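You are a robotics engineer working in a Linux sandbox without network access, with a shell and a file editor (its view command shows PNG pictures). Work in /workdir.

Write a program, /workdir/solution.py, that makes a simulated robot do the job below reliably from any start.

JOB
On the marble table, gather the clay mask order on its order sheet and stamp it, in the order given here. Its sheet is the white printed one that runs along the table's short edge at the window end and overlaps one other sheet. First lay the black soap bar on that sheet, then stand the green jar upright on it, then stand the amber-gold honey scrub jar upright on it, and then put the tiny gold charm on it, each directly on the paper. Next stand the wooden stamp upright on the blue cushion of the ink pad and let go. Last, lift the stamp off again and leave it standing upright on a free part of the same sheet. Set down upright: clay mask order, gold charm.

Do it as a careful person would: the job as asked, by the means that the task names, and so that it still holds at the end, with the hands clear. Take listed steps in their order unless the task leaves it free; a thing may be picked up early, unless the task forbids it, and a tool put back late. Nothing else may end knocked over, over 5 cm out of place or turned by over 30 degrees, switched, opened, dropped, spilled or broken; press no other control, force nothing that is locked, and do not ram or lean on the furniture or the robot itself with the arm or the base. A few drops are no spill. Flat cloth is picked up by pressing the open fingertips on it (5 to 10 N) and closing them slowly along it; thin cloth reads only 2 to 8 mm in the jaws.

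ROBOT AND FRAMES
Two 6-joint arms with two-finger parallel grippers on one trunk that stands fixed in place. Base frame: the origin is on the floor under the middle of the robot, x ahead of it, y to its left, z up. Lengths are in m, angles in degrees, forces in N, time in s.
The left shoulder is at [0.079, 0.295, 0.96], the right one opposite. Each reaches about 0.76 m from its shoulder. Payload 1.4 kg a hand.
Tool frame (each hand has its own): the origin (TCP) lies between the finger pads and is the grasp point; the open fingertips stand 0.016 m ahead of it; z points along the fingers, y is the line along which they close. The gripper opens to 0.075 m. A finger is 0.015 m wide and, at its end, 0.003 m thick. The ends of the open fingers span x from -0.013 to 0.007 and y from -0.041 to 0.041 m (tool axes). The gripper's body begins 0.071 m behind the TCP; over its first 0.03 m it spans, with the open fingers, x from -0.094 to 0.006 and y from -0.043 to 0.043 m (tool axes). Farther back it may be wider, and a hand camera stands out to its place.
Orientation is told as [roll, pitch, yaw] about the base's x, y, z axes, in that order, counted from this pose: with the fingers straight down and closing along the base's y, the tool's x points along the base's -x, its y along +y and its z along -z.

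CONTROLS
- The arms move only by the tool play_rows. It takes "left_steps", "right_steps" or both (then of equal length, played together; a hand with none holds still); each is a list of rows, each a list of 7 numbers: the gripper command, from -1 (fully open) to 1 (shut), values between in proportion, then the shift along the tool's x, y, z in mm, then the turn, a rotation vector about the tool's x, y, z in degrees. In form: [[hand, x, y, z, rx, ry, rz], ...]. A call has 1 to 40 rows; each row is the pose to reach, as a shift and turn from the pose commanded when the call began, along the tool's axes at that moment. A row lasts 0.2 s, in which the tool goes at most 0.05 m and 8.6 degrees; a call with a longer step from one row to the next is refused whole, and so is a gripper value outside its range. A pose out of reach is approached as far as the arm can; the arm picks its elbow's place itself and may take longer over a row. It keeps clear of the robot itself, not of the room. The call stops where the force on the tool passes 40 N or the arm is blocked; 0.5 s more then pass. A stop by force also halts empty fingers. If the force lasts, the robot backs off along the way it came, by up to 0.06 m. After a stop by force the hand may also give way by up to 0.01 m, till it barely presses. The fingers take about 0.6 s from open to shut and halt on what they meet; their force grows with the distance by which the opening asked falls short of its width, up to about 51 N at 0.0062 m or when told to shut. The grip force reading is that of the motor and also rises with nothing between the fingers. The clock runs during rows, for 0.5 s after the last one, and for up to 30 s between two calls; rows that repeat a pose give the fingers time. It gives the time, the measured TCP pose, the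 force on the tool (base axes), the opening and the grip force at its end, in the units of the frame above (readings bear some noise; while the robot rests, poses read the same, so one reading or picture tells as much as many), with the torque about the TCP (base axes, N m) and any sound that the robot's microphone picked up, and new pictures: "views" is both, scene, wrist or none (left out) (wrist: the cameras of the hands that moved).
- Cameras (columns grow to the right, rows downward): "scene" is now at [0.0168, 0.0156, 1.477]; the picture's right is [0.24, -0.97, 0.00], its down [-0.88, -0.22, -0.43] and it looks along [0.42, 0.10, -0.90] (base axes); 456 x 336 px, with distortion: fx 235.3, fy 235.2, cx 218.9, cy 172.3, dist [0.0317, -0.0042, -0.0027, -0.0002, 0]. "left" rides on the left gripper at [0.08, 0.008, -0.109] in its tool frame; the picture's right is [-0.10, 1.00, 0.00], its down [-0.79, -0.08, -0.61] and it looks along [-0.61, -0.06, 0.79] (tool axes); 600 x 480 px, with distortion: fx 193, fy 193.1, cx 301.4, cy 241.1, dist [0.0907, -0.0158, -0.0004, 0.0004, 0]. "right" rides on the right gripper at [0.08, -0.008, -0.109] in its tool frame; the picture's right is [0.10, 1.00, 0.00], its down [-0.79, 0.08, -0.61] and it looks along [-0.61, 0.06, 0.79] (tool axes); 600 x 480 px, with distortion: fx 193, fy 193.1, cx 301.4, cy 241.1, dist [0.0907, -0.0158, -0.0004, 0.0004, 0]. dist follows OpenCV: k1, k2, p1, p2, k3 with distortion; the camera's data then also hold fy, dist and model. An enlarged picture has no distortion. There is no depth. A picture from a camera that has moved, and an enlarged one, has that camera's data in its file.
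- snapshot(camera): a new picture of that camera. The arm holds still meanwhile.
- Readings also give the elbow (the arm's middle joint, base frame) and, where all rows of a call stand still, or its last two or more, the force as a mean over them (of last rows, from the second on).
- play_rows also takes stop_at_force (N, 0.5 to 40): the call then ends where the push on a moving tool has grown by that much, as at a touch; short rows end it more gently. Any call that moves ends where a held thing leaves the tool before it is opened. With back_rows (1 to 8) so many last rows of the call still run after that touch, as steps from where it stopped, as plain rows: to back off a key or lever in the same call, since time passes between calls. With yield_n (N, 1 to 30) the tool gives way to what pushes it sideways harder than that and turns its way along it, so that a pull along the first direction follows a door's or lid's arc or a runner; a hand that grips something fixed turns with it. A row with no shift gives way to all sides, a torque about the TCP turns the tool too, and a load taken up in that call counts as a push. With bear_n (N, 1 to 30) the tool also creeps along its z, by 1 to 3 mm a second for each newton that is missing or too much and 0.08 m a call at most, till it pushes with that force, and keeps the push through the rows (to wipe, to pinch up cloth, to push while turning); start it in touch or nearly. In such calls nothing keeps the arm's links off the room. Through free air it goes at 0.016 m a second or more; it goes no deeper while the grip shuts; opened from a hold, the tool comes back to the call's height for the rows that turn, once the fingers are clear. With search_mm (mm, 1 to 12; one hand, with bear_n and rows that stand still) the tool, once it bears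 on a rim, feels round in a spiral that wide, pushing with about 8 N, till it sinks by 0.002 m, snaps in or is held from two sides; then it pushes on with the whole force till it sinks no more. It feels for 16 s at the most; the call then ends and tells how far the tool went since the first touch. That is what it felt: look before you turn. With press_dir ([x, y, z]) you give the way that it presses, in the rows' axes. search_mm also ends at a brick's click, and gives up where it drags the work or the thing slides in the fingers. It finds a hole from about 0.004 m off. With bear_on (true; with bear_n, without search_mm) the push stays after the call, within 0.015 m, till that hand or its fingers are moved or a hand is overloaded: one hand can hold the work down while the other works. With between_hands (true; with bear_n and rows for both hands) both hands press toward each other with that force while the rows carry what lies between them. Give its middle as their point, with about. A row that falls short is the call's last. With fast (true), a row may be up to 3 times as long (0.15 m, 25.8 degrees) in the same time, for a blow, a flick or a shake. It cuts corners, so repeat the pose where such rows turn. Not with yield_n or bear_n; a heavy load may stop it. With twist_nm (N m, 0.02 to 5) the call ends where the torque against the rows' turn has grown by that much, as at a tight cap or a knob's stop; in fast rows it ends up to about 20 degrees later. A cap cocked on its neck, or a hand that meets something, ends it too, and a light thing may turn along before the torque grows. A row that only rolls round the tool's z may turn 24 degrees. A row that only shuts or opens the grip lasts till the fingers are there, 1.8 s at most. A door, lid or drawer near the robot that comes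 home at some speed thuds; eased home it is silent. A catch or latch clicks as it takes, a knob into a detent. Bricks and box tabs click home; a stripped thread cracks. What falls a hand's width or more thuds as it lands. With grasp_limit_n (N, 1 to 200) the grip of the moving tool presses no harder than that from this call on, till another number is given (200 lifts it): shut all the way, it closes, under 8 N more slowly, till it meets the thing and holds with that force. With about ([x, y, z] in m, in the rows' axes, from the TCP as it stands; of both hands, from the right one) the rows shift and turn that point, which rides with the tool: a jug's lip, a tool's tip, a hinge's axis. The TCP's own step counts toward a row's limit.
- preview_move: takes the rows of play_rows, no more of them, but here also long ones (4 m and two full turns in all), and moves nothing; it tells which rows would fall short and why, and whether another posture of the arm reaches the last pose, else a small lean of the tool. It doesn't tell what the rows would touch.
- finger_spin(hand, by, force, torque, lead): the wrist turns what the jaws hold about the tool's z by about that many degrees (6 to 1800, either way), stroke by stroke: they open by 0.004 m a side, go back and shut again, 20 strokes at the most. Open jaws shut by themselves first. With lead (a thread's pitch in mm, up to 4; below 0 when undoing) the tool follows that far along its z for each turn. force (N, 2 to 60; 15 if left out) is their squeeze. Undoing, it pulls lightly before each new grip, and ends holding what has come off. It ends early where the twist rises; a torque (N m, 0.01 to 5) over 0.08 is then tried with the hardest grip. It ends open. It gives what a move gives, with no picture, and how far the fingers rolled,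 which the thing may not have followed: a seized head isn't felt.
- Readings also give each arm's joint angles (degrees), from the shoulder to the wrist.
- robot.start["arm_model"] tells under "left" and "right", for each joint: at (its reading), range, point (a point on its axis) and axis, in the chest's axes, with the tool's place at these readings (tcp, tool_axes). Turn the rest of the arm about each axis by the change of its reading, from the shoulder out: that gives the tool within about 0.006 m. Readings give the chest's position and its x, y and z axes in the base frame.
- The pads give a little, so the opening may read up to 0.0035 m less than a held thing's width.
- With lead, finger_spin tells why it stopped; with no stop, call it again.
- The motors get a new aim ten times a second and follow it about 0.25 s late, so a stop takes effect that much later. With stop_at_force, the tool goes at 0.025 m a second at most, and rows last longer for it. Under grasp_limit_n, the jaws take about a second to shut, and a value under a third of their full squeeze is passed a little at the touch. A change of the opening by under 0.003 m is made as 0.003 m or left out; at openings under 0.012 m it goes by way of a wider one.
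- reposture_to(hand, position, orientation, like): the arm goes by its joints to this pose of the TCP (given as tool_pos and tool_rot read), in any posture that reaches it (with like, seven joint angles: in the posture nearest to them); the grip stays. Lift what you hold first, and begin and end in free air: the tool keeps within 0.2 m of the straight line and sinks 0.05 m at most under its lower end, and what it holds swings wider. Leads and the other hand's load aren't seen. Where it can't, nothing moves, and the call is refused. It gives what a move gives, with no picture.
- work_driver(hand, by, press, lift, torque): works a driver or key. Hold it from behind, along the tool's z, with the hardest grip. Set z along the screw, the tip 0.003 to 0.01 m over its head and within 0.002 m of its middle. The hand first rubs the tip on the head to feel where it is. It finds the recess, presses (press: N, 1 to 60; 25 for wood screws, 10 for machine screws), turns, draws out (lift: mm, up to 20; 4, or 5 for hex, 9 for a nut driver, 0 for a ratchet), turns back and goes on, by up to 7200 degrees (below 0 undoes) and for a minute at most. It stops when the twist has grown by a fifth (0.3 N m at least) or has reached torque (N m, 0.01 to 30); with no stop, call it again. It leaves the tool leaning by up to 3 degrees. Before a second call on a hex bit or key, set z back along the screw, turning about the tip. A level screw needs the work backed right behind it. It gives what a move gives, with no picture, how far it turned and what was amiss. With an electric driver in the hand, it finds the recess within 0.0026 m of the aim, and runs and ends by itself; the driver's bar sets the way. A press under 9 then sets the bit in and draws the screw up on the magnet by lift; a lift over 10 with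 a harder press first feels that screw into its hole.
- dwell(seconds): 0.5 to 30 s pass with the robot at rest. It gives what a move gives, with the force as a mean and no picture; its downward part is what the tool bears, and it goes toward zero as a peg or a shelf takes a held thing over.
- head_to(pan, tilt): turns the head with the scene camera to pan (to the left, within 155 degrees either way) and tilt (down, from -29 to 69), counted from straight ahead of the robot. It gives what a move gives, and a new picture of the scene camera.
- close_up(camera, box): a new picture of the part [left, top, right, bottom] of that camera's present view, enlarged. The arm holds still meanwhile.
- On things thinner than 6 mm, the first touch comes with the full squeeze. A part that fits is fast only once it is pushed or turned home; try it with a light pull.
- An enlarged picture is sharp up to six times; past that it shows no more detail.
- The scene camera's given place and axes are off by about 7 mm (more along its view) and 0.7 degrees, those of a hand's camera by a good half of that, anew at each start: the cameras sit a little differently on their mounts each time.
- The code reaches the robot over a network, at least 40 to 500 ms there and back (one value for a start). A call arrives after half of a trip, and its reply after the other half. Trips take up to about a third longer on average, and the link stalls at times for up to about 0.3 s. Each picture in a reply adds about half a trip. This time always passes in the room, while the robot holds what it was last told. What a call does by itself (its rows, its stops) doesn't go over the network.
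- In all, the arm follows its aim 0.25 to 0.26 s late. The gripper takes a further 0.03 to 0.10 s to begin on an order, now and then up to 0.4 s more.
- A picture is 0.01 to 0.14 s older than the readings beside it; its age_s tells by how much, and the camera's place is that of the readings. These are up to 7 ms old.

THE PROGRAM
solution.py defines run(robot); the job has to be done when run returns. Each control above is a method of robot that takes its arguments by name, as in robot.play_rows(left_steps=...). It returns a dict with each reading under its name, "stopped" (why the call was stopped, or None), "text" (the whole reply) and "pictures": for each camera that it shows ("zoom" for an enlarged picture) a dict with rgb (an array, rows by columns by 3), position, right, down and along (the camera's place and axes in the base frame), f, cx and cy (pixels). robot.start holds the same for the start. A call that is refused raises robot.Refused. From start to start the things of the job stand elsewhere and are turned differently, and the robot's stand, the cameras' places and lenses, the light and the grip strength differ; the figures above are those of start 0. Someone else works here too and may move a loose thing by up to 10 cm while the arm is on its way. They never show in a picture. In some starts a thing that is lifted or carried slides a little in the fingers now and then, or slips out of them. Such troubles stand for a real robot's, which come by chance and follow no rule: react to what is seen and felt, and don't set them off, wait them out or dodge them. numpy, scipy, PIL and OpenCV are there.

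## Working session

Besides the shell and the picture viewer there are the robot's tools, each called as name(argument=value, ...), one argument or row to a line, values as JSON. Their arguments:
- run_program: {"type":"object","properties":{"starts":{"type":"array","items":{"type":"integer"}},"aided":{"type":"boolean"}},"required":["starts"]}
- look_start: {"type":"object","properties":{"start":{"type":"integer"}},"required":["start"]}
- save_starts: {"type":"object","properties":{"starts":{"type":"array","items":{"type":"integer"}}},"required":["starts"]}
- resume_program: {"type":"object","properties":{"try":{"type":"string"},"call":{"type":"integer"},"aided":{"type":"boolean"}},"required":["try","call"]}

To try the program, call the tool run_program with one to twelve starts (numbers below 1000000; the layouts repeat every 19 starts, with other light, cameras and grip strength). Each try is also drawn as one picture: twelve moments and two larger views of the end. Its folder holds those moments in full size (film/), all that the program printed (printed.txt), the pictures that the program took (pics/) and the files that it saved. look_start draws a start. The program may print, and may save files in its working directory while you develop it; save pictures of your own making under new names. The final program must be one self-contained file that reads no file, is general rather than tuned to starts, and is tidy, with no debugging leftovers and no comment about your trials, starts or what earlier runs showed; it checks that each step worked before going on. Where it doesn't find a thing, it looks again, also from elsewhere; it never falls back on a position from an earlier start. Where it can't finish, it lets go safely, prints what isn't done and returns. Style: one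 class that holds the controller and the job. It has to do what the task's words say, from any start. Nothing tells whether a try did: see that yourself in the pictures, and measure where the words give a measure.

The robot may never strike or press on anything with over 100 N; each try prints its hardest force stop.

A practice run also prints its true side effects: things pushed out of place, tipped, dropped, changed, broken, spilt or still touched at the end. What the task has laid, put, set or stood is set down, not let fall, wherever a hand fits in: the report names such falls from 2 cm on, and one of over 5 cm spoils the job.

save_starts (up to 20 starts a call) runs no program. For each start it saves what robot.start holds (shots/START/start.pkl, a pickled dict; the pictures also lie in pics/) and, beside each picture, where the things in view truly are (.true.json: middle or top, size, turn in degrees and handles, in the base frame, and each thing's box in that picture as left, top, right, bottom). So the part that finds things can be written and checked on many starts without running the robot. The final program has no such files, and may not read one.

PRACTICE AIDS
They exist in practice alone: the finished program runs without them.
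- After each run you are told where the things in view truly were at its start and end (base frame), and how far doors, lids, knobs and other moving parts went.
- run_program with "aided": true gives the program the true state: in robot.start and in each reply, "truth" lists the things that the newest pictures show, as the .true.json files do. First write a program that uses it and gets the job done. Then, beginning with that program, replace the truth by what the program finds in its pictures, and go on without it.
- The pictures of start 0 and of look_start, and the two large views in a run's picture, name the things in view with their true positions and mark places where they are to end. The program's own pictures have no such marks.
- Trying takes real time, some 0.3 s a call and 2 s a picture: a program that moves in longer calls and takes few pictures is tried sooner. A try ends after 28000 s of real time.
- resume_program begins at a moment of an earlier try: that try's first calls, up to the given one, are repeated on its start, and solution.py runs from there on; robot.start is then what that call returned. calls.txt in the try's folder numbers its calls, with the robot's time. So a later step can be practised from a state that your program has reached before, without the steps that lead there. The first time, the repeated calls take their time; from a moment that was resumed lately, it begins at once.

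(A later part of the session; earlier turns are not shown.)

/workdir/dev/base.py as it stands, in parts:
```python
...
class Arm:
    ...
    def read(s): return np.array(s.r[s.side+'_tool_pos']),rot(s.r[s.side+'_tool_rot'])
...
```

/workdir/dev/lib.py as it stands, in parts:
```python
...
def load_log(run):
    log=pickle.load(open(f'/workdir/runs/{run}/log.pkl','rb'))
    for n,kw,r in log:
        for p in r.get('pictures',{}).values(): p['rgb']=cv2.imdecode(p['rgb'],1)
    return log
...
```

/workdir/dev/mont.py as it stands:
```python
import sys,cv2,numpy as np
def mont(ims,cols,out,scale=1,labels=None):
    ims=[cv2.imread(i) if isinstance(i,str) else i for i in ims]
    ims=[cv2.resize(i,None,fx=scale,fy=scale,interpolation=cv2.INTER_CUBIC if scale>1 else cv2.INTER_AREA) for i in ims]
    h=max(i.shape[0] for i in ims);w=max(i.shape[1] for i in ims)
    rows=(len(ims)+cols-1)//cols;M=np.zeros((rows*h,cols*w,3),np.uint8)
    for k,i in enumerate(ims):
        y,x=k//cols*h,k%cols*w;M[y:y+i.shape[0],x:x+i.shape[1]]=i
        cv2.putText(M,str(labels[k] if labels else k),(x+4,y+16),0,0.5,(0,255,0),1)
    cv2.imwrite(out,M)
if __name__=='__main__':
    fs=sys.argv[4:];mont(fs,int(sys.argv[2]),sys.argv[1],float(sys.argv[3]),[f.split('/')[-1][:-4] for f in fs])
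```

```bash
cd /workdir && cat src/60_job.py; cat dev/build.py dev/rec.py dev/dbg.py dev/lib.py dev/sub.py
```

```text
# ---------------------------------------------------------------- the controller and the job

STEPS = (("soap", "order sheet"), ("green jar", "order sheet"), ("amber jar", "order sheet"),
         ("charm", "order sheet"), ("stamp", "ink pad"), ("stamp", "order sheet"))
THINGS = ("ink pad", "green jar", "amber jar", "cream jar", "soap", "stamp", "charm")
PARKING = {"left": ([0.22, 0.5, 1.0], 0.8), "right": ([0.22, -0.5, 1.0], -0.8)}
TRAVEL_HEIGHT = 0.11


class MaskOrder:
    """Drives the two arms through the steps. A setback is raised as RuntimeError, and the step is tried anew."""

    def __init__(self, robot):
        self.robot, self.reading = robot, robot.start
        self.arms = [self.new_arm(side) for side in SHOULDERS]
        self.table, self.mat, self.sheets = None, None, []
        self.things, self.clutter = {}, []
        self.head_fix = Record(pos=np.zeros(3), rot=np.eye(3))
        self.random = np.random.default_rng(0)

    # ------------------------------------------------------------ moving

    def call(self, control, **arguments):
        reply = getattr(self.robot, control)(**arguments)
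        self.reading = {**self.reading, **reply}
        return reply

    def new_arm(self, side):
        joints, tool = self.read_joints(side), self.read_tool(side)
        camera = view_of(self.reading["pictures"][side])
        return Record(side=side, command=tool, target=joints, sense=np.zeros(6), bias=np.zeros(6),
                      opening=FULL_OPENING, held=None,
                      errors=np.zeros(15), doubt=np.diag(ERROR_SPREAD ** 2), seen_at=joints,
                      mount=Record(pos=to_local(tool, camera.pos), rot=tool.rot.T @ camera.rot))

    def read_tool(self, side):
        rot = Rotation.from_euler("xyz", self.reading[f"{side}_tool_rot"], degrees=True).as_matrix()
        return Record(pos=np.array(self.reading[f"{side}_tool_pos"]), rot=rot @ FINGERS_DOWN)

    def read_joints(self, side):
        """The six joints, counted as in LINKS and made to agree with the finer reading of the TCP."""
        angles, sign = np.radians(self.reading[f"{side}_joint angles"]), -1 if side == "left" else 1
        joints = (angles[[0, 1, 3, 4, 5, 6]] - [0, 0, 0, 0, np.pi / 2, 0]) * [sign, 1, 1, 1, sign, sign]
        rates = error_rates(side, joints, np.zeros(15))[3:, :6]
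        missing = self.read_tool(side).pos - tool_pose(side, joints).pos
        return joints + rates.T @ np.linalg.solve(rates @ rates.T + 0.002 * np.eye(3), missing)

    def tool(self, arm):
        """Where the tool truly is, as far as is known."""
        return tool_pose(arm.side, self.read_joints(arm.side), arm.errors)

    def play(self, arm, path, **options):
        """Take the joints along a path; each is commanded ahead of it by what its friction holds back."""
        for first in range(0, len(path), 40):
            rows, start = [], arm.command
            for joints in path[first:first + 40]:
                arm.sense = np.clip(arm.sense + (joints - arm.target) / 0.001, -1, 1)
                arm.target = joints
                reach = np.linalg.norm((arm.command.pos - SHOULDERS[arm.side])[:2])
                aim = joints + arm.bias + arm.sense * (FRICTION[0] + (reach - 0.5) * FRICTION[1])
                aim[2] = max(aim[2], STRAIGHT_ELBOW + 0.06)
                arm.command = tool_pose(arm.side, aim)
                spin, shift = twist_between(start, arm.command).reshape(2, 3) @ start.rot
                rows.append(np.hstack([1 - 2 * arm.opening / FULL_OPENING, 1000 * shift, np.degrees(spin)]).tolist())
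            reply = self.call("play_rows", **{f"{arm.side}_steps": rows}, **options)
            if reply["stopped"]:
                arm.command, arm.target = self.read_tool(arm.side), self.read_joints(arm.side)
                arm.sense, arm.bias = np.zeros((2, 6))
                raise RuntimeError(f"the {arm.side} arm stopped: {reply['stopped']}")

    def follow(self, arm, waypoints, step=0.024, **options):
        """Go through joint waypoints at so many metres a row, easing in and out."""
        waypoints = np.vstack([arm.target, waypoints])
        fine = np.vstack([np.linspace(a, b, 8, endpoint=False) for a, b in zip(waypoints, waypoints[1:])] + [waypoints[-1]])
        poses = tool_pose(arm.side, fine)
        spins = Rotation.from_matrix(poses.rot[1:] @ poses.rot[:-1].transpose(0, 2, 1)).magnitude()
        rows = np.cumsum(np.append(0, np.maximum(np.linalg.norm(np.diff(poses.pos, axis=0), axis=1) / step, spins / 0.085)))
        count = int(rows[-1]) + 3
        paces = np.minimum(np.minimum(np.arange(count) + 1, count - np.arange(count)) / 2.5, 1.0)
        marks = np.cumsum(paces) / paces.sum() * rows[-1]
        self.play(arm, np.transpose([np.interp(marks, rows, column) for column in fine.T]), **options)

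    def line_to(self, arm, pos, rot, step=0.012, **options):
        """Go straight to a pose."""
        start = tool_pose(arm.side, arm.target, arm.errors)
        shares = np.linspace(0, 1, 7)[1:, None]
        self.follow(arm, joints_for(arm.side, start.pos + shares * (pos - start.pos),
                                    turn(shares * turn_between(start.rot, rot)) @ start.rot, arm.errors), step, **options)

    def descend(self, arm, pos, rot, heights):
        """Sink toward a pose by stages in free air, making up at each for what the arm lagged at the last."""
        for height in heights:
            joints = self.read_joints(arm.side)
            arm.bias, arm.target = np.clip(arm.bias + arm.target - joints, -0.03, 0.03), joints
            self.line_to(arm, pos + height * UP, rot, 0.008)

    def travel(self, arm, pos, rot, balls, obstacles, margin):
        """Rise no higher than it takes to pass everything by a margin, and cross to above a pose."""
        start = tool_pose(arm.side, arm.target, arm.errors)
        ends = [(start.pos, start.rot), (pos, rot)]
        for level in np.arange(margin, 0.2, 0.008):
            raised = [p + max(level - height_of(placed(balls, p, r)), 0) * UP for p, r in ends]
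            path = np.linspace(*[joints_for(arm.side, p, r, arm.errors) for p, (_, r) in zip(raised, ends)], 30)
            swept = placed(balls, **vars(tool_pose(arm.side, path, arm.errors)))
            others = [thing for thing in obstacles
                      if clearance(swept, [thing]).min() < min(margin, clearance(swept[[0, -1]], [thing]).min() - 0.004)]
            if not others and height_of(swept).min() > margin - 0.006:
                break
        if raised[0][2] > start.pos[2] + 0.001:
            self.line_to(arm, raised[0], start.rot)
        self.follow(arm, path[-1:], 0.016 if arm.held else 0.024)

    def set_opening(self, arm, opening, **options):
        arm.opening = opening
        self.play(arm, [arm.target] * 3, **options)
        return self.reading[f"{arm.side}_opening"]

    def park(self, arm):
        pos, heading = PARKING[arm.side]
        joints = joints_for(arm.side, np.array(pos), leaning(heading, 0.0))
        if np.abs(joints - arm.target).max() > 0.02:
            self.follow(arm, [joints])

    # ------------------------------------------------------------ seeing

    def flat_things(self):
        return [self.table] + self.sheets + ([self.mat] if self.mat else [])

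    def picture(self, camera, box=None):
        if box is None:
            return view_of(self.call("snapshot", camera=camera)["pictures"][camera])
        return view_of(self.call("close_up", camera=camera, box=box)["pictures"]["zoom"])

    def close_ups(self, camera, view, spots, radius):
        """Enlarged pictures that reach so far to the sides of some spots."""
        size, views = np.array(view.blind.shape[::-1]), []
        for spot in spots:
            half = np.minimum(radius * view.focal[0] / np.linalg.norm(spot - view.pos) / size[0], 0.5) * size
            middle = np.clip(project(view, spot), half, size - half)
            views.append(self.picture(camera, np.round(np.append(middle - half, middle + half)).astype(int).tolist()))
        return views

    def head_top_view(self, whole):
        """The near end of the table as the head sees it, enlarged and stitched."""
        views = [whole] + self.close_ups("scene", whole, to_world(self.table, grid([0.3], [0.0], [0.0])), 0.55)
        views += self.close_ups("scene", whole, to_world(self.table, grid([0.13], [-0.28, 0.0, 0.28], [0.0])), 0.24)
        top = top_view([carried(self.head_fix, view) for view in views], 0.00125)
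        read_colours(top)
        return top

    def find_workplace(self):
        """Find the table and the sheets, and correct the head camera's tilt and height by their known sizes."""
        for pan, tilt in ((0, 52), (20, 48), (-20, 48), (0, 40), (50, 50), (-50, 50)):
            whole = view_of(self.call("head_to", pan=pan, tilt=tilt)["pictures"]["scene"])
            rough = top_view([whole], 0.003)
            read_colours(rough)
            self.table = find_table(rough)
            top = self.head_top_view(whole)
            self.table = find_table(top)
            self.sheets = find_sheets(top, self.table)
            if not self.sheets:
                continue
            nominal = Record(pos=top.pos, rot=top.rot)
            freedoms = [freedom(top, np.array([0.012, 0.012, 0, 0, 0, 0.012]))]
            freedoms += [freedom(thing, SLIDING) for thing in self.flat_things()]
            fit = fit_edges(top, self.flat_things(), freedoms, (24, 16, 12, 8, 6, 4, 3, 3))
            if min(fit.support.values()) > 0.35:
                self.head_fix = motion_between(nominal, top)
                self.mat = find_mat(top, self.table)
                return top
        raise RuntimeError("the table with the order sheet is not to be seen")

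    def map_things(self, top):
        """Find the things and whatever else is in the way."""
        expected, self.things = self.things, {}
        for name in THINGS:
            thing = find_thing(name, top, self.table, list(self.things.values()), expected.get(name))
            if thing is not None:
                self.things[name] = thing
        things = list(self.things.values())
        fit = fit_edges(top, self.flat_things() + things, [freedom(thing, SLIDING) for thing in self.sheets + things])
        self.clutter = find_clutter(top, self.table, [TRUNK] + things + self.flat_things()[3:])
        return fit

    def look(self, arm, view=None):
        """Learn where a hand truly is by matching the map to its camera's picture."""
        view = view or self.picture(arm.side)
        joints = self.read_joints(arm.side)
        arm.doubt = arm.doubt + np.diag(ERROR_DRIFT ** 2) * min(np.abs(joints - arm.seen_at).sum() + 0.1, 1.5)
        arm.seen_at, tool = joints, self.tool(arm)
        view.pos, view.rot = to_world(tool, arm.mount.pos), tool.rot @ arm.mount.rot
        mask_hand(view, tool, self.reading[f"{arm.side}_opening"])
        if arm.held:
            view.blind |= silhouette(view, [carried(tool, arm.held)], 8)
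        rates = error_rates(arm.side, joints, arm.errors)
        root = np.linalg.cholesky(rates @ arm.doubt @ rates.T)
        things = [Record(**vars(thing)) for thing in self.things.values()]
        scene = self.flat_things() + things
        freedoms = [freedom(view, root, tool.pos)]
        blurs = [blur for blur in (14, 10, 7, 5, 3.5, 2.5) if blur < 3 + 250 * np.linalg.norm(root[:3])]
        search_edges(view, scene, freedoms, blurs)
        fit = fit_edges(view, scene, freedoms + [freedom(thing, SLIDING / 6) for thing in things])
        if fit.share > 0.55:
            gain = arm.doubt @ rates.T @ np.linalg.inv(root.T)
            arm.errors = arm.errors + gain @ freedoms[0].amount
            arm.doubt = arm.doubt - gain @ (np.eye(6) - fit.covariance[:6, :6]) @ gain.T
        fit.view, fit.things, fit.twist = view, {thing.name: thing for thing in things}, root @ freedoms[0].amount
        return fit

    def calibrate(self, arm):
        """Look at the sheet from several places, to learn the camera's mount and the arm's errors."""
        ahead = self.sheets[0].pos - SHOULDERS[arm.side]
        lightness, shift, matches = 0.0, None, 0
        for attempt in range(9):
            bearing = np.arctan2(ahead[1], ahead[0])
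            aside, reach, heading, tilt = ((0.0, 0.42, 0.0, 0.1), (0.2, 0.5, -0.5, 0.4), (-0.2, 0.48, 0.5, 0.3))[attempt % 3]
            pos = SHOULDERS[arm.side] + turn_about(2, bearing + aside) @ [reach, 0, 0.01 * attempt - 0.03]
            self.follow(arm, [joints_for(arm.side, pos, leaning(bearing + heading, tilt))])
            view = self.picture(arm.side)
            if shift is None:
                lightness = np.maximum(lightness, view.rgb.mean(-1))
                shift = fingertip_shift(lightness, Record(**{**vars(view), **vars(arm.mount)}))
                if shift is None:
                    continue
                arm.mount.pos = arm.mount.pos - shift
            matches += self.look(arm, view).share > 0.55
            if matches == 3:
                return self.park(arm)
        raise RuntimeError(f"the {arm.side} hand's camera doesn't recognise the table")

    def survey(self):
        self.map_things(self.head_top_view(self.picture("scene")))

    # ------------------------------------------------------------ the job

    def obstacles(self, things):
        return [TRUNK] + self.clutter + list(things.values())

    def surface(self, name):
        """A surface to set things on, and the flat things that cover parts of it."""
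        return (self.sheets[0], self.flat_things()[2:]) if name == "order sheet" else (self.things[name], [])

    def plan(self, steps):
        """The way to do the first of some steps that leaves most room for the others."""
        things, names, choices = dict(self.things), [], []
        for name, onto in steps:
            found = []
            if name in things and (onto in self.things or onto == "order sheet"):
                thing = things.pop(name)
                for arm in self.arms:
                    grips = grips_on(thing, arm, self.obstacles(things), self.random)
                    if len(grips.cost):
                        found.append(transfers(thing, arm, grips, *self.surface(onto), self.obstacles(things), self.random))
            if any(len(ways.cost) for ways in found):
                ways = Record(**{key: np.concatenate([vars(ways)[key] for ways in found]) for key in vars(found[0])})
                names.append(name)
                choices.append(subset(ways, ways.cost < ways.cost.min() + 15))
                if onto == "ink pad":
                    things[name] = set_down_as(name, subset(ways, ways.cost.argmin()))
            elif not names:
                return None
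        return best_first_way(names, choices)

    def take(self, arm, name, way):
        """Grip a thing, looking on the way down whether it is still where it was."""
        grip, thing = GRIPS[name], self.things[name]
        offset, rot = way.grip_pos - thing.pos, way.grip_rot
        hand = hand_balls(grip.opening)
        arm.opening = grip.opening
        above = (TRAVEL_HEIGHT - height_of(placed(hand, way.grip_pos, rot))) * UP
        self.travel(arm, way.grip_pos + above, rot, hand, self.obstacles(self.things), 0.02)
        top = max(to_world(thing, part.corners)[:, 2].max() for part in thing.solids)
        hover = top - TABLE_Z + 0.012 - height_of(placed(hand[hand[:, 3] == 0], way.grip_pos, rot))
        for heights in ([hover], [0.006, 0.002, 0.0] if name == "charm" else [0.005, 0.0]):
            fit = self.look(arm)
            self.note("look", arm, fit, name)
            if fit.support[name] < 0.4:
                raise RuntimeError(f"the {name} is not where it was")
            thing = self.things[name] = fit.things[name]
            self.descend(arm, thing.pos + offset, rot, heights)
        self.note("at", arm, thing.pos + offset, name)
        width = self.set_opening(arm, 0.0, grasp_limit_n=grip.force)
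        self.note("grip", arm, thing.pos + offset, name)
        if not grip.width - 0.006 < width < grip.width + 0.012:
            raise RuntimeError(f"the fingers shut to {1000 * width:.0f} mm on the {name}")
        tool = self.tool(arm)
        arm.held = carried(motion_between(tool, Record(pos=np.zeros(3), rot=np.eye(3))), self.things.pop(name))

    def touch_down(self, arm, pos, rot):
        """Sink till the load holds the hand back, then stop pressing."""
        for depth in np.arange(0.004, 0.025, 0.004):
            self.line_to(arm, pos - depth * UP, rot, 0.004)
            self.note("touch", arm, pos, depth)
            if self.tool(arm).pos[2] > pos[2] - depth + 0.004:
                break
        arm.target = self.read_joints(arm.side)

    def put(self, arm, way):
        """Carry the held thing to its place, set it down, let go and rise."""
        name = arm.held.name
        balls = np.vstack([hand_balls(GRIPS[name].width), placed(balls_of(arm.held), arm.held.pos, arm.held.rot)])
        self.travel(arm, way.pos, way.rot, balls, self.obstacles(self.things), 0.02)
        self.note("look", arm, self.look(arm), name)
        goal = set_down_as(name, way)
        pos = goal.pos - way.rot @ arm.held.pos
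        self.descend(arm, pos, way.rot, [0.012, 0.006])
        self.touch_down(arm, pos, way.rot)
        self.note("down", arm, pos, name)
        thing = carried(self.tool(arm), arm.held)
        goal.pos[:2] = thing.pos[:2]
        self.things[name], arm.held = goal, None
        self.set_opening(arm, GRIPS[name].opening)
        self.note("open", arm, pos, name)
        self.withdraw(arm)

    def withdraw(self, arm):
        """Rise straight up out of the things."""
        tool = self.tool(arm)
        rise = TRAVEL_HEIGHT - height_of(placed(hand_balls(arm.opening), tool.pos, tool.rot))
        if rise > 0.005:
            self.line_to(arm, tool.pos + rise * UP, tool.rot)

    def note(self, *what):
        pass

    def run(self):
        for arm in self.arms:
            self.park(arm)
        self.map_things(self.find_workplace())
        for arm in self.arms:
            self.calibrate(arm)
        for index, (name, onto) in enumerate(STEPS):
            for attempt in range(3):
                way = self.plan(STEPS[index:])
                if way is None:
                    print("no way for", name)
                    break
                arm = next(arm for arm in self.arms if arm.side == way.side)
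                self.note("plan", arm, way, name)
                try:
                    self.take(arm, name, way)
                    self.put(arm, way)
                    done = True
                except RuntimeError as setback:
                    print(setback)
                    arm.held, done = None, False
                    self.set_opening(arm, GRIPS[name].opening)
                    self.withdraw(arm)
                self.park(arm)
                self.survey()
                if done:
                    break


def run(robot):
    MaskOrder(robot).run()
"python3 dev/build.py [extra files]  -> solution.py"
import glob,sys
s=''.join(open(f).read() for f in sorted(glob.glob('/workdir/src/[0-9]*.py')))
for f in sys.argv[1:]: s+='\n\n'+open('/workdir/dev/'+f).read()
open('/workdir/solution.py','w').write(s);compile(s,'solution.py','exec');print(len(s.splitlines()),'lines')
import pickle,time,traceback
np.set_printoptions(precision=2,suppress=True,linewidth=220)
class Recorder:
    def __init__(s,robot): s.robot=robot;s.start=robot.start;s.Refused=robot.Refused;s.log=[('start',{},robot.start)]
    def __getattr__(s,name):
        def f(**kw):
            r=getattr(s.robot,name)(**kw);s.log.append((name,kw,r));return r
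        return f
    def save(s):
        out=[]
        for n,kw,r in s.log:
            r=dict(r);r['pictures']={k:{**p,'rgb':cv2.imencode('.png',np.asarray(p['rgb'],np.uint8))[1]} for k,p in r.get('pictures',{}).items()};out.append((n,kw,r))
        pickle.dump(out,open('log.pkl','wb'))
import sys
SHOTS=True
class Debug(MaskOrder):
    lines=[]
    def say(s,*a): s.lines.append(f"[{len(s.robot.log)-1}] "+' '.join(str(x) for x in a))
    def note(s,tag,arm,x,name):
        R=s.reading;d=arm.side
        if tag=='plan':
            z=x.grip_rot[:,2];s.say('PLAN',name,d,'cost',round(float(x.cost),1),'tilt',round(np.degrees(np.arccos(-z[2]))),'to',x.place[:2]*1000)
        elif tag=='look':
            s.say(' look',round(x.share,2),np.degrees(x.twist[:3]),x.twist[3:]*1000,{k[:5]:(round(float(v),1),x.points[k]) for k,v in x.support.items() if x.points[k]},(x.things[name].pos-s.things[name].pos)[:2]*1000 if name in s.things else '')
        else:
            s.say(' ',tag,name,(s.tool(arm).pos-x)*1000,'F',R[d+'_force'],'w',R[d+'_opening'],R[d+'_grip_force'])
            if SHOTS and tag in('at','grip','down','open'): s.robot.close_up(camera=d,box=[200,160,400,320])
def run(robot):
    robot=Recorder(robot);J=Debug(robot)
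    try: J.run()
    except Exception: traceback.print_exc(file=sys.stdout)
    robot.save();open('notes.txt','w').write('\n'.join(J.lines)+'\n')
import glob,pickle,sys,time
for _f in sorted(glob.glob('/workdir/src/[0-9]*.py')): exec(compile(open(_f).read(),_f,'exec'))
sys.path.insert(0,'/workdir/dev')
from mont import mont
np.set_printoptions(precision=4,suppress=True,linewidth=200)
def draw(view,things,scale=1,fit=True):
    im=np.clip(view.rgb[...,::-1],0,255).astype(np.uint8).copy()
    im[view.blind>0]=im[view.blind>0]//2+np.array([40,0,0],np.uint8)
    im=cv2.resize(im,None,fx=scale,fy=scale,interpolation=cv2.INTER_CUBIC)
    line=outline(view,things)
    if len(line.points):
        off,seen=edge_offsets(view,line,3)
        for p,o,s in zip(line.pixels,off,seen):
            q=((p+0.5)*scale-0.5)*8
            cv2.circle(im,(int(q[0]),int(q[1])),6,(0,255,0) if s and abs(o)<1.2 else (0,0,255),-1,cv2.LINE_AA,3)
    return im
TRUE={'soap bar':'soap','clay mask jar':'green jar','scrub jar':'amber jar','cream jar':'cream jar','small gold charm':'charm','rubber stamp':'stamp','ink pad':'ink pad','clay mask order sheet':'order sheet'}
def truth_of(replies):
    T={}
    for r in replies:
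        for t in r.get('truth',[]):
            n=TRUE.get(t['name'])
            if n=='ink pad':
                if 'top' in t: T[n]=(np.array(t['top']),t['yaw'])
            elif n: T[n]=(np.array(t['centre']),t.get('yaw',0))
    return T
def load_log(run):
    log=pickle.load(open(f'/workdir/runs/{run}/log.pkl','rb'))
    for n,kw,r in log:
        for p in r.get('pictures',{}).values(): p['rgb']=cv2.imdecode(p['rgb'],1)
    return log
class Replay:
    class Refused(Exception): pass
    def __init__(s,run): s.log=load_log(run);s.start=s.log[0][2];s.i=0
    def __getattr__(s,name):
        def f(**kw):
            s.i+=1
            if s.i>=len(s.log): raise EOFError
            n,k,r=s.log[s.i];assert n==name,(s.i,n,name);return r
        return f
    def truth(s,upto=None): return truth_of([r for _,_,r in s.log[:upto]])
def sub(f,a,b,n=1):
    f='/workdir/src/'+f;s=open(f).read();assert s.count(a)==n,(f,s.count(a),a);open(f,'w').write(s.replace(a,b))
def between(f,a,b,new):
    f='/workdir/src/'+f;s=open(f).read();i=s.index(a);j=s.index(b,i) if b else len(s);open(f,'w').write(s[:i]+new+s[j:])
```

```bash
cd /workdir && ls runs runs/010_start24 && cat runs/010_start24/notes.txt && cat runs/010_start19/notes.txt | tail -30; ls v | head -50; cat dev/t10.py
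```

```text
runs:
002_start1
003_start0
004_start0
005_start0
006_start19
006_start4
006_start7
007_start7
008_start1
008_start11
008_start12
008_start15
008_start19
008_start7
009_start19
009_start24
010_start19
010_start24

runs/010_start24:
calls.txt
film
film.png
log.pkl
notes.txt
pics
printed.txt
solution.py
[23] PLAN soap right cost 3.0 tilt 40 to [589.38 -72.28]
[25]  look 0.91 [0.57 0.26 0.15] [0.55 1.1  0.2 ] {'table': (0.9, 145), 'other': (0.8, 18), 'soap': (0.9, 117)} [ 0.2  -0.26]
[27]  look 0.85 [ 0.16 -0.11 -0.08] [ 0.74 -0.8   0.25] {'table': (0.8, 123), 'order': (0.9, 27), 'soap': (0.9, 101)} [ 0.34 -0.68]
[29]   at soap [-0.35 -0.2  -0.8 ] F [-2.7, -1.0, 1.3] w 0.075 0.1
[31]   grip soap [-1.29  0.51 -2.97] F [-5.8, -1.0, 1.7] w 0.0552 20.6
[35]  look 0.81 [-0.33  0.05 -0.33] [ 1.07 -2.72 -3.39] {'table': (0.7, 110), 'order': (1.0, 139), 'other': (0.3, 38), 'place': (0.8, 40), 'green': (0.9, 89), 'cream': (0.9, 28), 'stamp': (0.8, 71), 'charm': (0.8, 13)} 
[38]   touch 0.004 [ 1.81 -0.59 -1.07] F [-3.5, -1.4, 2.3] w 0.0547 26.4
[39]   touch 0.008 [ 2.34  0.69 -0.71] F [0.3, -0.1, 3.0] w 0.0547 26.7
[39]   down soap [ 2.34  0.69 -0.71] F [0.3, -0.1, 3.0] w 0.0547 26.7
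[41]   open soap [ 4.98  1.28 -0.41] F [0.1, -0.2, 0.4] w 0.0747 0.1
[49] PLAN green jar left cost 0.4 tilt 27 to [531.11 -11.81]
[51]  look 0.82 [0.53 0.36 0.07] [-0.62  4.63 -2.87] {'table': (0.8, 115), 'order': (1.0, 71), 'other': (0.5, 120), 'green': (0.9, 132), 'amber': (1.0, 86), 'soap': (1.0, 68), 'charm': (1.0, 6)} [ 0.28 -0.79]
[53]  look 0.85 [ 0.04 -0.05 -0.03] [ 0.89  0.59 -0.58] {'table': (0.9, 93), 'order': (1.0, 61), 'other': (0.5, 91), 'green': (0.8, 115), 'amber': (1.0, 129), 'soap': (1.0, 61), 'charm': (1.0, 4)} [-0.74  0.17]
[55]   at green jar [-1.11  0.6  -3.29] F [-0.3, -0.7, 1.2] w 0.075 0.1
[57]   grip green jar [-1.45  1.22 -5.38] F [1.0, -1.2, 0.8] w 0.0522 21.6
[61]  look 0.68 [-0.27 -0.03 -0.34] [-0.41 -1.56  1.26] {'table': (0.8, 94), 'order': (0.9, 57), 'other': (0.4, 130), 'place': (0.9, 33), 'amber': (0.7, 103), 'charm': (0.6, 7)} 
[64]   touch 0.004 [ 3.29 -0.75 -0.39] F [0.6, 0.0, 0.8] w 0.0522 21.2
[65]   touch 0.008 [ 4.01 -1.74 -0.86] F [-1.2, 0.4, 2.9] w 0.0522 20.5
[65]   down green jar [ 4.01 -1.74 -0.86] F [-1.2, 0.4, 2.9] w 0.0522 20.5
[67]   open green jar [ 6.95 -2.95  0.25] F [0.0, -0.3, 0.3] w 0.075 0.0
[75] PLAN amber jar left cost 0.6 tilt 14 to [525.02 115.61]
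[77]  look 0.8 [-0.08 -0.09  0.41] [ 0.73  0.   -1.01] {'table': (0.8, 113), 'order': (1.0, 139), 'other': (0.5, 98), 'place': (1.0, 50), 'ink p': (0.8, 125), 'green': (0.6, 72), 'amber': (0.8, 131), 'soap': (0.8, 17), 'charm': (1.0, 5)} [-0.41 -0.31]
[79]  look 0.77 [ 0.1  -0.14  0.12] [1.21 0.96 0.71] {'table': (0.7, 87), 'order': (1.0, 127), 'other': (0.5, 86), 'place': (0.9, 38), 'ink p': (0.7, 174), 'green': (0.6, 38), 'amber': (0.8, 132), 'soap': (0.7, 11), 'charm': (1.0, 8)} [ 0.57 -0.59]
[81]   at amber jar [-0.76  0.56 -1.99] F [1.8, -1.0, 1.4] w 0.075 0.1
[83]   grip amber jar [-0.73 -0.03 -1.73] F [0.8, 0.1, 1.1] w 0.0524 21.7
[87]  look 0.88 [-0.43 -0.23 -0.39] [ 0.29 -3.06  1.29] {'table': (0.8, 98), 'order': (1.0, 183), 'other': (1.0, 24), 'place': (0.9, 111), 'ink p': (0.8, 37), 'green': (0.6, 57), 'soap': (0.5, 2), 'stamp': (0.8, 106), 'charm': (1.0, 8)} 
[90]   touch 0.004 [-0.   -0.4  -1.32] F [-0.2, -0.3, 1.5] w 0.0524 21.6
[91]   touch 0.008 [ 0.3  -0.4  -1.83] F [2.2, -2.1, 3.3] w 0.0524 21.2
[91]   down amber jar [ 0.3  -0.4  -1.83] F [2.2, -2.1, 3.3] w 0.0524 21.2
[93]   open amber jar [-0.71 -0.62 -1.37] F [-6.0, 1.6, -0.3] w 0.075 0.1
[101] PLAN charm right cost 1.0 tilt 39 to [490.14  65.35]
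[103]  look 0.89 [ 0.08 -0.31  0.18] [0.1  2.27 1.7 ] {'table': (0.9, 206), 'order': (1.0, 138), 'other': (0.7, 37), 'place': (1.0, 81), 'green': (0.8, 98), 'amber': (0.8, 92), 'cream': (0.0, 2), 'soap': (1.0, 66), 'stamp': (0.8, 50), 'charm': (1.0, 14)} [-0.16  0.48]
[105]  look 0.87 [-0.    0.02  0.16] [ 0.17  0.83 -0.15] {'table': (0.9, 221), 'order': (1.0, 114), 'other': (0.6, 19), 'place': (1.0, 48), 'green': (0.9, 93), 'amber': (0.8, 90), 'soap': (0.9, 41), 'stamp': (0.5, 37), 'charm': (1.0, 13)} [-0.15  0.3 ]
[108]   at charm [ 0.57 -0.43 -1.2 ] F [-2.2, -0.5, 2.1] w 0.0317 0.0
[110]   grip charm [ 1.91 -0.34 -0.36] F [-1.0, 0.3, 2.3] w 0.0067 7.1
[114]  look 0.87 [-0.47 -0.11 -0.18] [ 1.35 -3.57 -1.9 ] {'table': (0.8, 137), 'order': (1.0, 63), 'other': (0.7, 105), 'place': (0.9, 55), 'ink p': (1.0, 54), 'green': (1.0, 174), 'amber': (0.7, 68), 'cream': (0.8, 61), 'soap': (0.8, 87), 'stamp': (1.0, 71)} 
[117]   touch 0.004 [3.01 1.15 0.88] F [-1.3, 0.2, 2.8] w 0.006 13.0
[117]   down charm [3.01 1.15 0.88] F [-1.3, 0.2, 2.8] w 0.006 13.0
[119]   open charm [ 2.88 -0.53 -0.41] F [-2.7, -2.8, 2.1] w 0.032 0.1
[127] PLAN stamp left cost 2.0 tilt 14 to [289.5   47.44]
[129]  look 0.82 [-0.02  0.02  0.23] [2.35 2.42 2.55] {'table': (0.8, 79), 'order': (1.0, 78), 'other': (0.7, 41), 'place': (1.0, 146), 'ink p': (0.7, 253), 'green': (0.0, 6), 'amber': (0.8, 56), 'cream': (1.0, 84), 'soap': (0.0, 2), 'stamp': (0.9, 78), 'charm': (1.0, 8)} [0.19 0.17]
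[131]  look 0.83 [-0.16  0.07  0.02] [0.03 0.25 0.03] {'table': (0.9, 76), 'order': (0.9, 72), 'other': (0.9, 35), 'place': (0.9, 138), 'ink p': (0.7, 239), 'amber': (0.9, 52), 'cream': (1.0, 99), 'soap': (0.0, 6), 'stamp': (0.9, 78), 'charm': (0.0, 3)} [0.39 0.22]
[133]   at stamp [-1.01  0.05 -1.24] F [4.1, -0.3, 1.1] w 0.055 0.1
[135]   grip stamp [-1.32  0.35 -1.73] F [-0.9, 0.5, 1.9] w 0.0274 21.2
[139]  look 0.52 [ 0.47  0.15 -0.04] [-1.42  1.11 -2.27] {'table': (0.6, 52), 'order': (0.9, 60), 'other': (0.8, 24), 'place': (1.0, 77), 'ink p': (0.2, 263), 'amber': (0.8, 76), 'soap': (0.7, 6), 'charm': (0.8, 8)} 
[142]   touch 0.004 [-0.01  0.33 -1.47] F [-1.5, 0.1, 1.3] w 0.0274 21.0
[143]   touch 0.008 [ 0.15  0.86 -5.26] F [-0.4, -0.2, 2.1] w 0.0274 21.6
[144]   touch 0.012 [ 0.26  0.47 -5.78] F [0.5, -0.1, 6.3] w 0.0274 21.2
[144]   down stamp [ 0.26  0.47 -5.78] F [0.5, -0.1, 6.3] w 0.0274 21.2
[146]   open stamp [ 0.12  1.67 -7.29] F [1.3, -2.7, 0.7] w 0.0552 0.3
[31]   grip soap [4.5  1.   3.17] F [-2.6, -0.9, 0.8] w 0.0554 23.3
[35]  look 0.73 [-0.44  0.01 -0.28] [ 1.38 -3.05 -1.95] {'table': (0.6, 122), 'order': (1.0, 151), 'other': (0.0, 43), 'place': (0.9, 75), 'green': (0.3, 21), 'cream': (0.9, 33), 'stamp': (0.6, 20), 'charm': (0.7, 7)} 
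[38]   touch 0.004 [-0.03 -0.08 -1.29] F [-0.2, -0.8, 2.1] w 0.0554 23.5
[39]   touch 0.008 [ 2.15  1.35 -1.62] F [-4.1, -3.0, 2.7] w 0.055 22.8
[39]   down soap [ 2.15  1.35 -1.62] F [-4.1, -3.0, 2.7] w 0.055 22.8
[41]   open soap [ 2.32  1.05 -3.1 ] F [1.3, -0.5, 1.2] w 0.0749 0.1
[49] PLAN green jar left cost 0.4 tilt 24 to [539.69  48.79]
[51]  look 0.83 [ 0.26 -0.25  0.08] [ 1.58  1.67 -2.48] {'table': (0.9, 120), 'order': (1.0, 62), 'other': (0.5, 133), 'place': (1.0, 28), 'green': (0.9, 131), 'amber': (1.0, 85), 'soap': (1.0, 48)} [ 0.44 -0.79]
[53]  look 0.76 [0.12 0.01 0.08] [ 0.02  0.68 -0.43] {'table': (0.7, 116), 'order': (1.0, 59), 'other': (0.5, 116), 'place': (0.2, 4), 'green': (0.8, 127), 'amber': (1.0, 109), 'soap': (0.7, 51)} [-0.45 -0.15]
[55]   at green jar [-1.65 -0.68 -0.61] F [4.2, -3.3, 1.7] w 0.0749 0.1
[57]   grip green jar [-1.45  0.22 -1.9 ] F [-1.5, 1.1, 0.4] w 0.0518 24.7
[61]  look 0.77 [-0.38  0.02 -0.2 ] [-1.27 -0.79  0.79] {'table': (0.9, 89), 'order': (1.0, 63), 'other': (0.4, 129), 'place': (1.0, 49), 'amber': (0.9, 78)} 
[64]   touch 0.004 [ 0.43 -2.36 -0.03] F [0.7, 0.3, 1.3] w 0.0515 25.4
[65]   touch 0.008 [ 0.93 -1.66 -0.13] F [0.5, 0.1, 4.1] w 0.0515 25.2
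[65]   down green jar [ 0.93 -1.66 -0.13] F [0.5, 0.1, 4.1] w 0.0515 25.2
[67]   open green jar [ 1.33 -2.55  0.06] F [-3.3, 1.8, -0.1] w 0.0746 0.1
[75] PLAN amber jar left cost 0.7 tilt 15 to [532.95 193.15]
[77]  look 0.81 [ 0.01 -0.11  0.28] [0.87 1.13 0.03] {'table': (0.7, 101), 'order': (1.0, 155), 'other': (0.5, 80), 'place': (1.0, 78), 'ink p': (0.8, 124), 'green': (0.5, 47), 'amber': (0.9, 132), 'soap': (0.8, 22), 'stamp': (0.9, 31), 'charm': (1.0, 5)} [-0.22 -0.26]
[79]  look 0.84 [ 0.07 -0.06  0.04] [ 0.69 -0.09 -0.19] {'table': (0.7, 97), 'order': (1.0, 131), 'other': (0.5, 73), 'place': (1.0, 64), 'ink p': (0.9, 181), 'amber': (0.8, 127), 'soap': (0.9, 19), 'stamp': (0.9, 17), 'charm': (0.7, 3)} [ 0.52 -0.22]
[81]   at amber jar [ 0.11  0.44 -1.28] F [0.8, -0.9, 1.6] w 0.0746 0.1
[83]   grip amber jar [ 0.3   1.43 -2.37] F [2.6, -2.5, 1.4] w 0.0515 25.8
[87]  look 0.83 [-0.35  0.24 -0.48] [-0.24 -1.99  0.32] {'table': (0.8, 105), 'order': (1.0, 169), 'other': (0.0, 13), 'place': (0.9, 105), 'ink p': (0.6, 48), 'green': (0.7, 91), 'soap': (0.7, 9), 'stamp': (0.8, 68)} 
[90]   touch 0.004 [ 1.36  0.63 -0.53] F [1.2, -1.1, 2.1] w 0.0515 25.6
[91]   touch 0.008 [ 1.45  0.54 -0.93] F [2.9, -1.1, 3.6] w 0.0515 25.3
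[91]   down amber jar [ 1.45  0.54 -0.93] F [2.9, -1.1, 3.6] w 0.0515 25.3
[93]   open amber jar [ 1.94  1.93 -2.63] F [2.7, -0.4, 0.4] w 0.0746 0.0
[101] PLAN charm right cost 1.8 tilt 46 to [481.58 159.81]
[103]  look 0.18 [-0.66  0.25  0.31] [-3.04 -1.61 -7.38] {'table': (0.3, 128), 'order': (0.0, 94), 'other': (0.1, 81), 'place': (0.1, 71), 'green': (0.2, 138), 'amber': (0.6, 62), 'cream': (0.4, 45), 'soap': (0.1, 139), 'stamp': (0.1, 67), 'charm': (0.0, 16)} [0. 0.]
[111] PLAN charm right cost 2.0 tilt 45 to [472.21  83.54]
[113]  look 0.87 [ 0.21  0.03 -0.12] [-7.46 -2.14 -0.03] {'table': (0.8, 115), 'order': (1.0, 140), 'other': (0.8, 50), 'place': (0.9, 49), 'green': (0.9, 112), 'amber': (0.8, 53), 'cream': (0.7, 47), 'soap': (0.9, 107), 'stamp': (0.8, 62), 'charm': (1.0, 12)} [0.04 0.27]
a.png
b.png
lay.png
scene0.png
scene1.png
scene2.png
scene3.png
scene4.png
w008_start1.png
w008_start11.png
w008_start12.png
w008_start15.png
w008_start19.png
w008_start7.png
w19.png
w4.png
w7.png
exec(open('/workdir/dev/lib.py').read())
from lay import load
np.set_printoptions(precision=3)
def world(s):
    "map of layout s from the truth, with the flat things of a surveyed map"
    T=load(s);M=pickle.load(open('dev/map_008_start19.pkl','rb'))
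    c=np.array(T['clay mask order sheet']['own_corners']);d=c[0]-c[1]
    sh=thing_at('order sheet',c.mean(0),np.arctan2(d[1],d[0]));mo=motion_between(M['sheets'][0],sh)
    J=MaskOrder.__new__(MaskOrder);J.__dict__.update(M)
    J.table=carried(mo,M['table']);J.mat=carried(mo,M['mat']);J.sheets=[carried(mo,x) for x in M['sheets']];J.clutter=[carried(mo,x) for x in M['clutter']]
    J.things={k:carried(mo,x) for k,x in M['things'].items()}
    J.things['charm']=thing_at('charm',to_world(sh,np.array([-0.14,-0.16,0])))
    for k,n in TRUE.items():
        if k=='ink pad':
            t=T['ink pad_top'];d=np.array(T[k]['centre'])-t['top'];J.things[n]=thing_at(n,t['top'],np.arctan2(d[1],d[0])-np.pi/2)
        elif k in T and 'sheet' not in k: J.things[n]=thing_at(n,T[k]['centre'],np.radians(T[k]['yaw']))
    return J
def describe(way):
    z=way.grip_rot[:,2];return f"{way.side[0]} c{way.cost:.0f} t{np.degrees(np.arccos(-z[2])):.0f}"
def sketch(J,ways):
    im=np.full((420,480,3),255,np.uint8);P=lambda p:np.stack([230-p[...,1]*560,480-p[...,0]*560],-1).astype(np.int32)
    for t in J.flat_things()+J.clutter+list(J.things.values()):
        for part in t.solids[:2]: cv2.polylines(im,[cv2.convexHull(P(to_world(t,part.corners)))],True,{'green jar':(0,160,0),'amber jar':(0,140,255),'charm':(0,0,255),'stamp':(0,60,130),'soap':(0,0,0),'order sheet':(255,0,0)}.get(t.name,(170,170,170)),1,cv2.LINE_AA)
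    for w in ways:
        for p,r in((w.pos,w.rot),(w.grip_pos,w.grip_rot)): cv2.line(im,P(p).tolist(),P(p+r@[.085,0,-.117]).tolist(),(255,0,255) if w.side=='left' else (200,200,0),1,cv2.LINE_AA)
    return im
if __name__=='__main__':
  ims=[];S=[int(a) for a in sys.argv[2:]]
  for s in S:
    J=world(s);out=[];ways=[];t0=time.time()
    for i,(n,o) in enumerate(STEPS):
        w=J.plan(STEPS[i:])
        if w is None: out.append(n+' NONE');continue
        J.things[n]=set_down_as(n,w);out.append(describe(w));ways.append(w)
    print(s,round(time.time()-t0),' | '.join(out),flush=True);ims.append(sketch(J,ways))
  mont(ims,4,sys.argv[1],1,S)
```

View /workdir/start0/pics/000_scene.png

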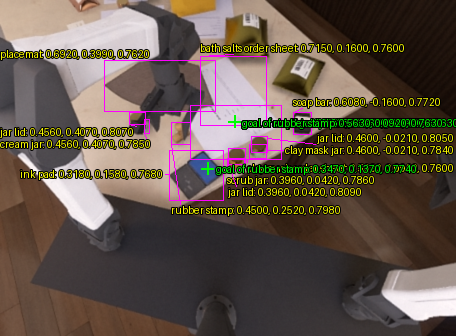

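```bash
cd /workdir && cat > dev/t12.py <<'E'
exec(open('/workdir/dev/lib.py').read())
log=load_log(sys.argv[1])
for i in range(int(sys.argv[2]),int(sys.argv[3])):
    n,kw,r=log[i]
    print(i,n,{k:(len(v) if isinstance(v,list) else v) for k,v in kw.items()},r['stopped'],'|',r['text'][:int(sys.argv[4]) if len(sys.argv)>4 else 260].replace('\n',' / '))
E
python3 dev/t12.py 010_start19 101 105 900; python3 dev/t12.py 010_start19 111 115 300; cat dev/track.py dev/t7.py dev/lay.py
```

```text
101 close_up {'camera': 'scene', 'box': 4} None | 4.36 times; it has an f, cx and cy of its own
102 play_rows {'right_steps': 33} None | clock: 221.6 / left_tool_pos: [0.2189, 0.502, 1.0038] / left_tool_rot: [0.6, -0.7, 45.7] / left_force: [1.1, 1.2, 0.7] / left_wrist_torque: [0.02, -0.02, 0.05] / left_opening: 0.0746 / left_grip_force: 0.1 / left_joint angles: [-50.6, 5.7, 0.0, 93.0, 80.5, 90.5, -4.9] / left_elbow: [0.0892, 0.3359, 1.223] / right_tool_pos: [0.6573, -0.0459, 0.8946] / right_tool_rot: [-0.7, -49.6, 56.0] / right_force: [-29.5, -9.3, -4.1] / right_wrist_torque: [-0.01, -0.09, -0.01] / right_opening: 0.032 / right_grip_force: 0.1 / right_joint angles: [17.8, 70.4, 0.0, 24.0, 42.6, 62.6, -26.8] / right_elbow: [0.3161, -0.218, 1.0489] / right joints allow a turn about the tool's z of: [0.0, -90.0] / chest position: [-0.0002, 0.0001, 0.96] / chest axes: [[1.0, 0.0, 0.0], [0.0, 1.0, 0.0], [0.0, 0.0, 1.0]] / head pan, tilt: [0.0, 52.1]
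103 snapshot {'camera': 'right'} None | taken
104 play_rows {'right_steps': 3} None | clock: 224.4 / left_tool_pos: [0.2193, 0.502, 1.0038] / left_tool_rot: [0.6, -0.7, 45.6] / left_force: [0.2, -0.3, -0.1] / left_mean force: [0.23, -0.23, -0.02] / left_wrist_torque: [0.01, -0.01, -0.03] / left_opening: 0.0746 / left_grip_force: 0.0 / left_joint angles: [-50.5, 5.7, 0.0, 93.0, 80.4, 90.5, -4.9] / left_elbow: [0.09, 0.3359, 1.223] / right_tool_pos: [0.6473, -0.0502, 0.8601] / right_tool_rot: [3.3, -45.8, 52.9] / right_force: [10.6, 3.1, -0.4] / right_mean force: [10.83, 3.19, -0.73] / right_wrist_torque: [-0.01, 0.13, 0.02] / right_opening: 0.032 / right_grip_force: 0.1 / right_joint angles: [17.8, 72.5, 0.0, 25.3, 43.7, 62.7, -26.8] / right_elbow: [0.319, -0.217, 1.0389] / right joints allow a turn about the tool's z of: [0.0, -90.0] / chest position: [-0.0002, 0.0001, 0.96] / chest axes: [[1.0, 0.0, 0.0], [0.0, 1.0, 0.0], [0.0, 0.0, 1.0]] / head pan, tilt: [0.0, 52.1]
111 close_up {'camera': 'scene', 'box': 4} None | 4.36 times; it has an f, cx and cy of its own
112 play_rows {'right_steps': 34} None | clock: 248.0 / left_tool_pos: [0.2191, 0.5021, 1.0038] / left_tool_rot: [0.6, -0.7, 45.7] / left_force: [0.1, 0.3, 0.6] / left_wrist_torque: [0.0, -0.04, 0.02] / left_opening: 0.0746 / left_grip_force: 0.1 / left_joint angles: [-50.6, 5.7, 0.0, 93.0, 80.4, 90.5, -4.9] / left_elbow: [0.0889, 0.336, 1.2228] / right_too
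113 snapshot {'camera': 'right'} None | taken
exec(open('/workdir/dev/lib.py').read())
log=load_log(sys.argv[1]);last={}
for i,(n,kw,r) in enumerate(log):
    for t in r.get('truth',[]):
        k=t['name']+('_top' if 'top' in t else '')
        if k not in TRUE and k!='ink pad_top': continue
        if len(sys.argv)>2 and not any(a in k for a in sys.argv[2:]): continue
        v=np.r_[np.array(t.get('centre',t.get('top')))*1000,t.get('yaw',0),t.get('tilt',0)]
        if k not in last or np.abs(v-last[k]).max()>1.5: print(i,r['clock'],n,k,v.round().tolist());last[k]=v
exec(open('/workdir/dev/lib.py').read())
np.set_printoptions(precision=1)
for run in sys.argv[1:]:
    R=Replay(run);J=MaskOrder(R);t0=time.time()
    for a in J.arms: J.park(a)
    top=J.find_workplace();t1=time.time();fit=J.map_things(top);t2=time.time()
    T=R.truth();A=list(J.things.values())+J.sheets[:1]
    print(run,round(t1-t0,1),round(t2-t1,1),[(t.name[:5],((t.pos-T[t.name][0])[:2]*1000).round().tolist()) for t in A if t.name in T])
    im=draw(top,J.flat_things()+list(J.things.values()))
    for c in J.clutter: cv2.polylines(im,[cv2.convexHull(project(top,on_table(to_world(c,c.solids[0].corners))).astype(np.int32))],True,(255,255,0))
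    cv2.imwrite(f'v/w{run}.png',im)
    pickle.dump({k:v for k,v in vars(J).items() if k not in('robot','reading')},open(f'dev/map_{run}.pkl','wb'))
exec(open('/workdir/dev/lib.py').read())
import json
def load(s):
    T={}
    for c in('scene','left','right'):
        for t in json.load(open(f'shots/{s}/pics/000_{c}.true.json'))['things']:
            k=t['name']+('_top' if 'top' in t and t['name']=='ink pad' else '')
            if k!='jar lid': T[k]=t
    return T
if __name__=='__main__':
  ims=[]
  for s in range(19):
    T=load(s);im=np.full((300,360,3),255,np.uint8)
    P=lambda p:(int(180-p[1]*330),int(295-p[0]*330))
    for k,t in T.items():
        if 'own_corners' in t: cv2.polylines(im,[np.array([P(c) for c in t['own_corners']])],True,(200,0,0) if 'clay' in k else (150,150,150),1,cv2.LINE_AA)
        elif 'jar' in k: cv2.circle(im,P(t['centre']),9,{'c':(0,160,0),'s':(0,140,255)}[k[0]] if 'cream' not in k else (99,99,99),1,cv2.LINE_AA)
        elif 'size' in t:
            c=np.array(t.get('centre',t.get('top')))[:2];R=turn_about(2,np.radians(t['yaw']))[:2,:2]
            cv2.polylines(im,[np.array([P(c+R@(np.array(t['size'][:2])/2*q)) for q in[(1,1),(1,-1),(-1,-1),(-1,1)]])],True,(0,0,0) if 'soap' in k else (0,0,255) if 'stamp' in k or 'charm' in k else (255,100,0),1,cv2.LINE_AA)
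    for y in(.3,-.3):
        cv2.circle(im,P((.06,y)),4,(0,0,0),-1)
        for r in(.49,.617,.693): cv2.circle(im,P((.06,y)),int(r*330),(220,220,220),1)
    ims.append(im)
    print(s,[k for k in ('soap bar','small gold charm','rubber stamp','ink pad','clay mask jar','scrub jar','cream jar') if k not in T],[k for k in T if k not in('soap bar','small gold charm','rubber stamp','ink pad','ink pad_top','clay mask jar','scrub jar','cream jar','placemat') and 'sheet' not in k])
  mont(ims,5,'v/lay.png')Traceback (most recent call last):
  File "/workdir/dev/t12.py", line 4, in <module>
    n,kw,r=log[i]
           ~~~^^^
IndexError: list index out of range
```

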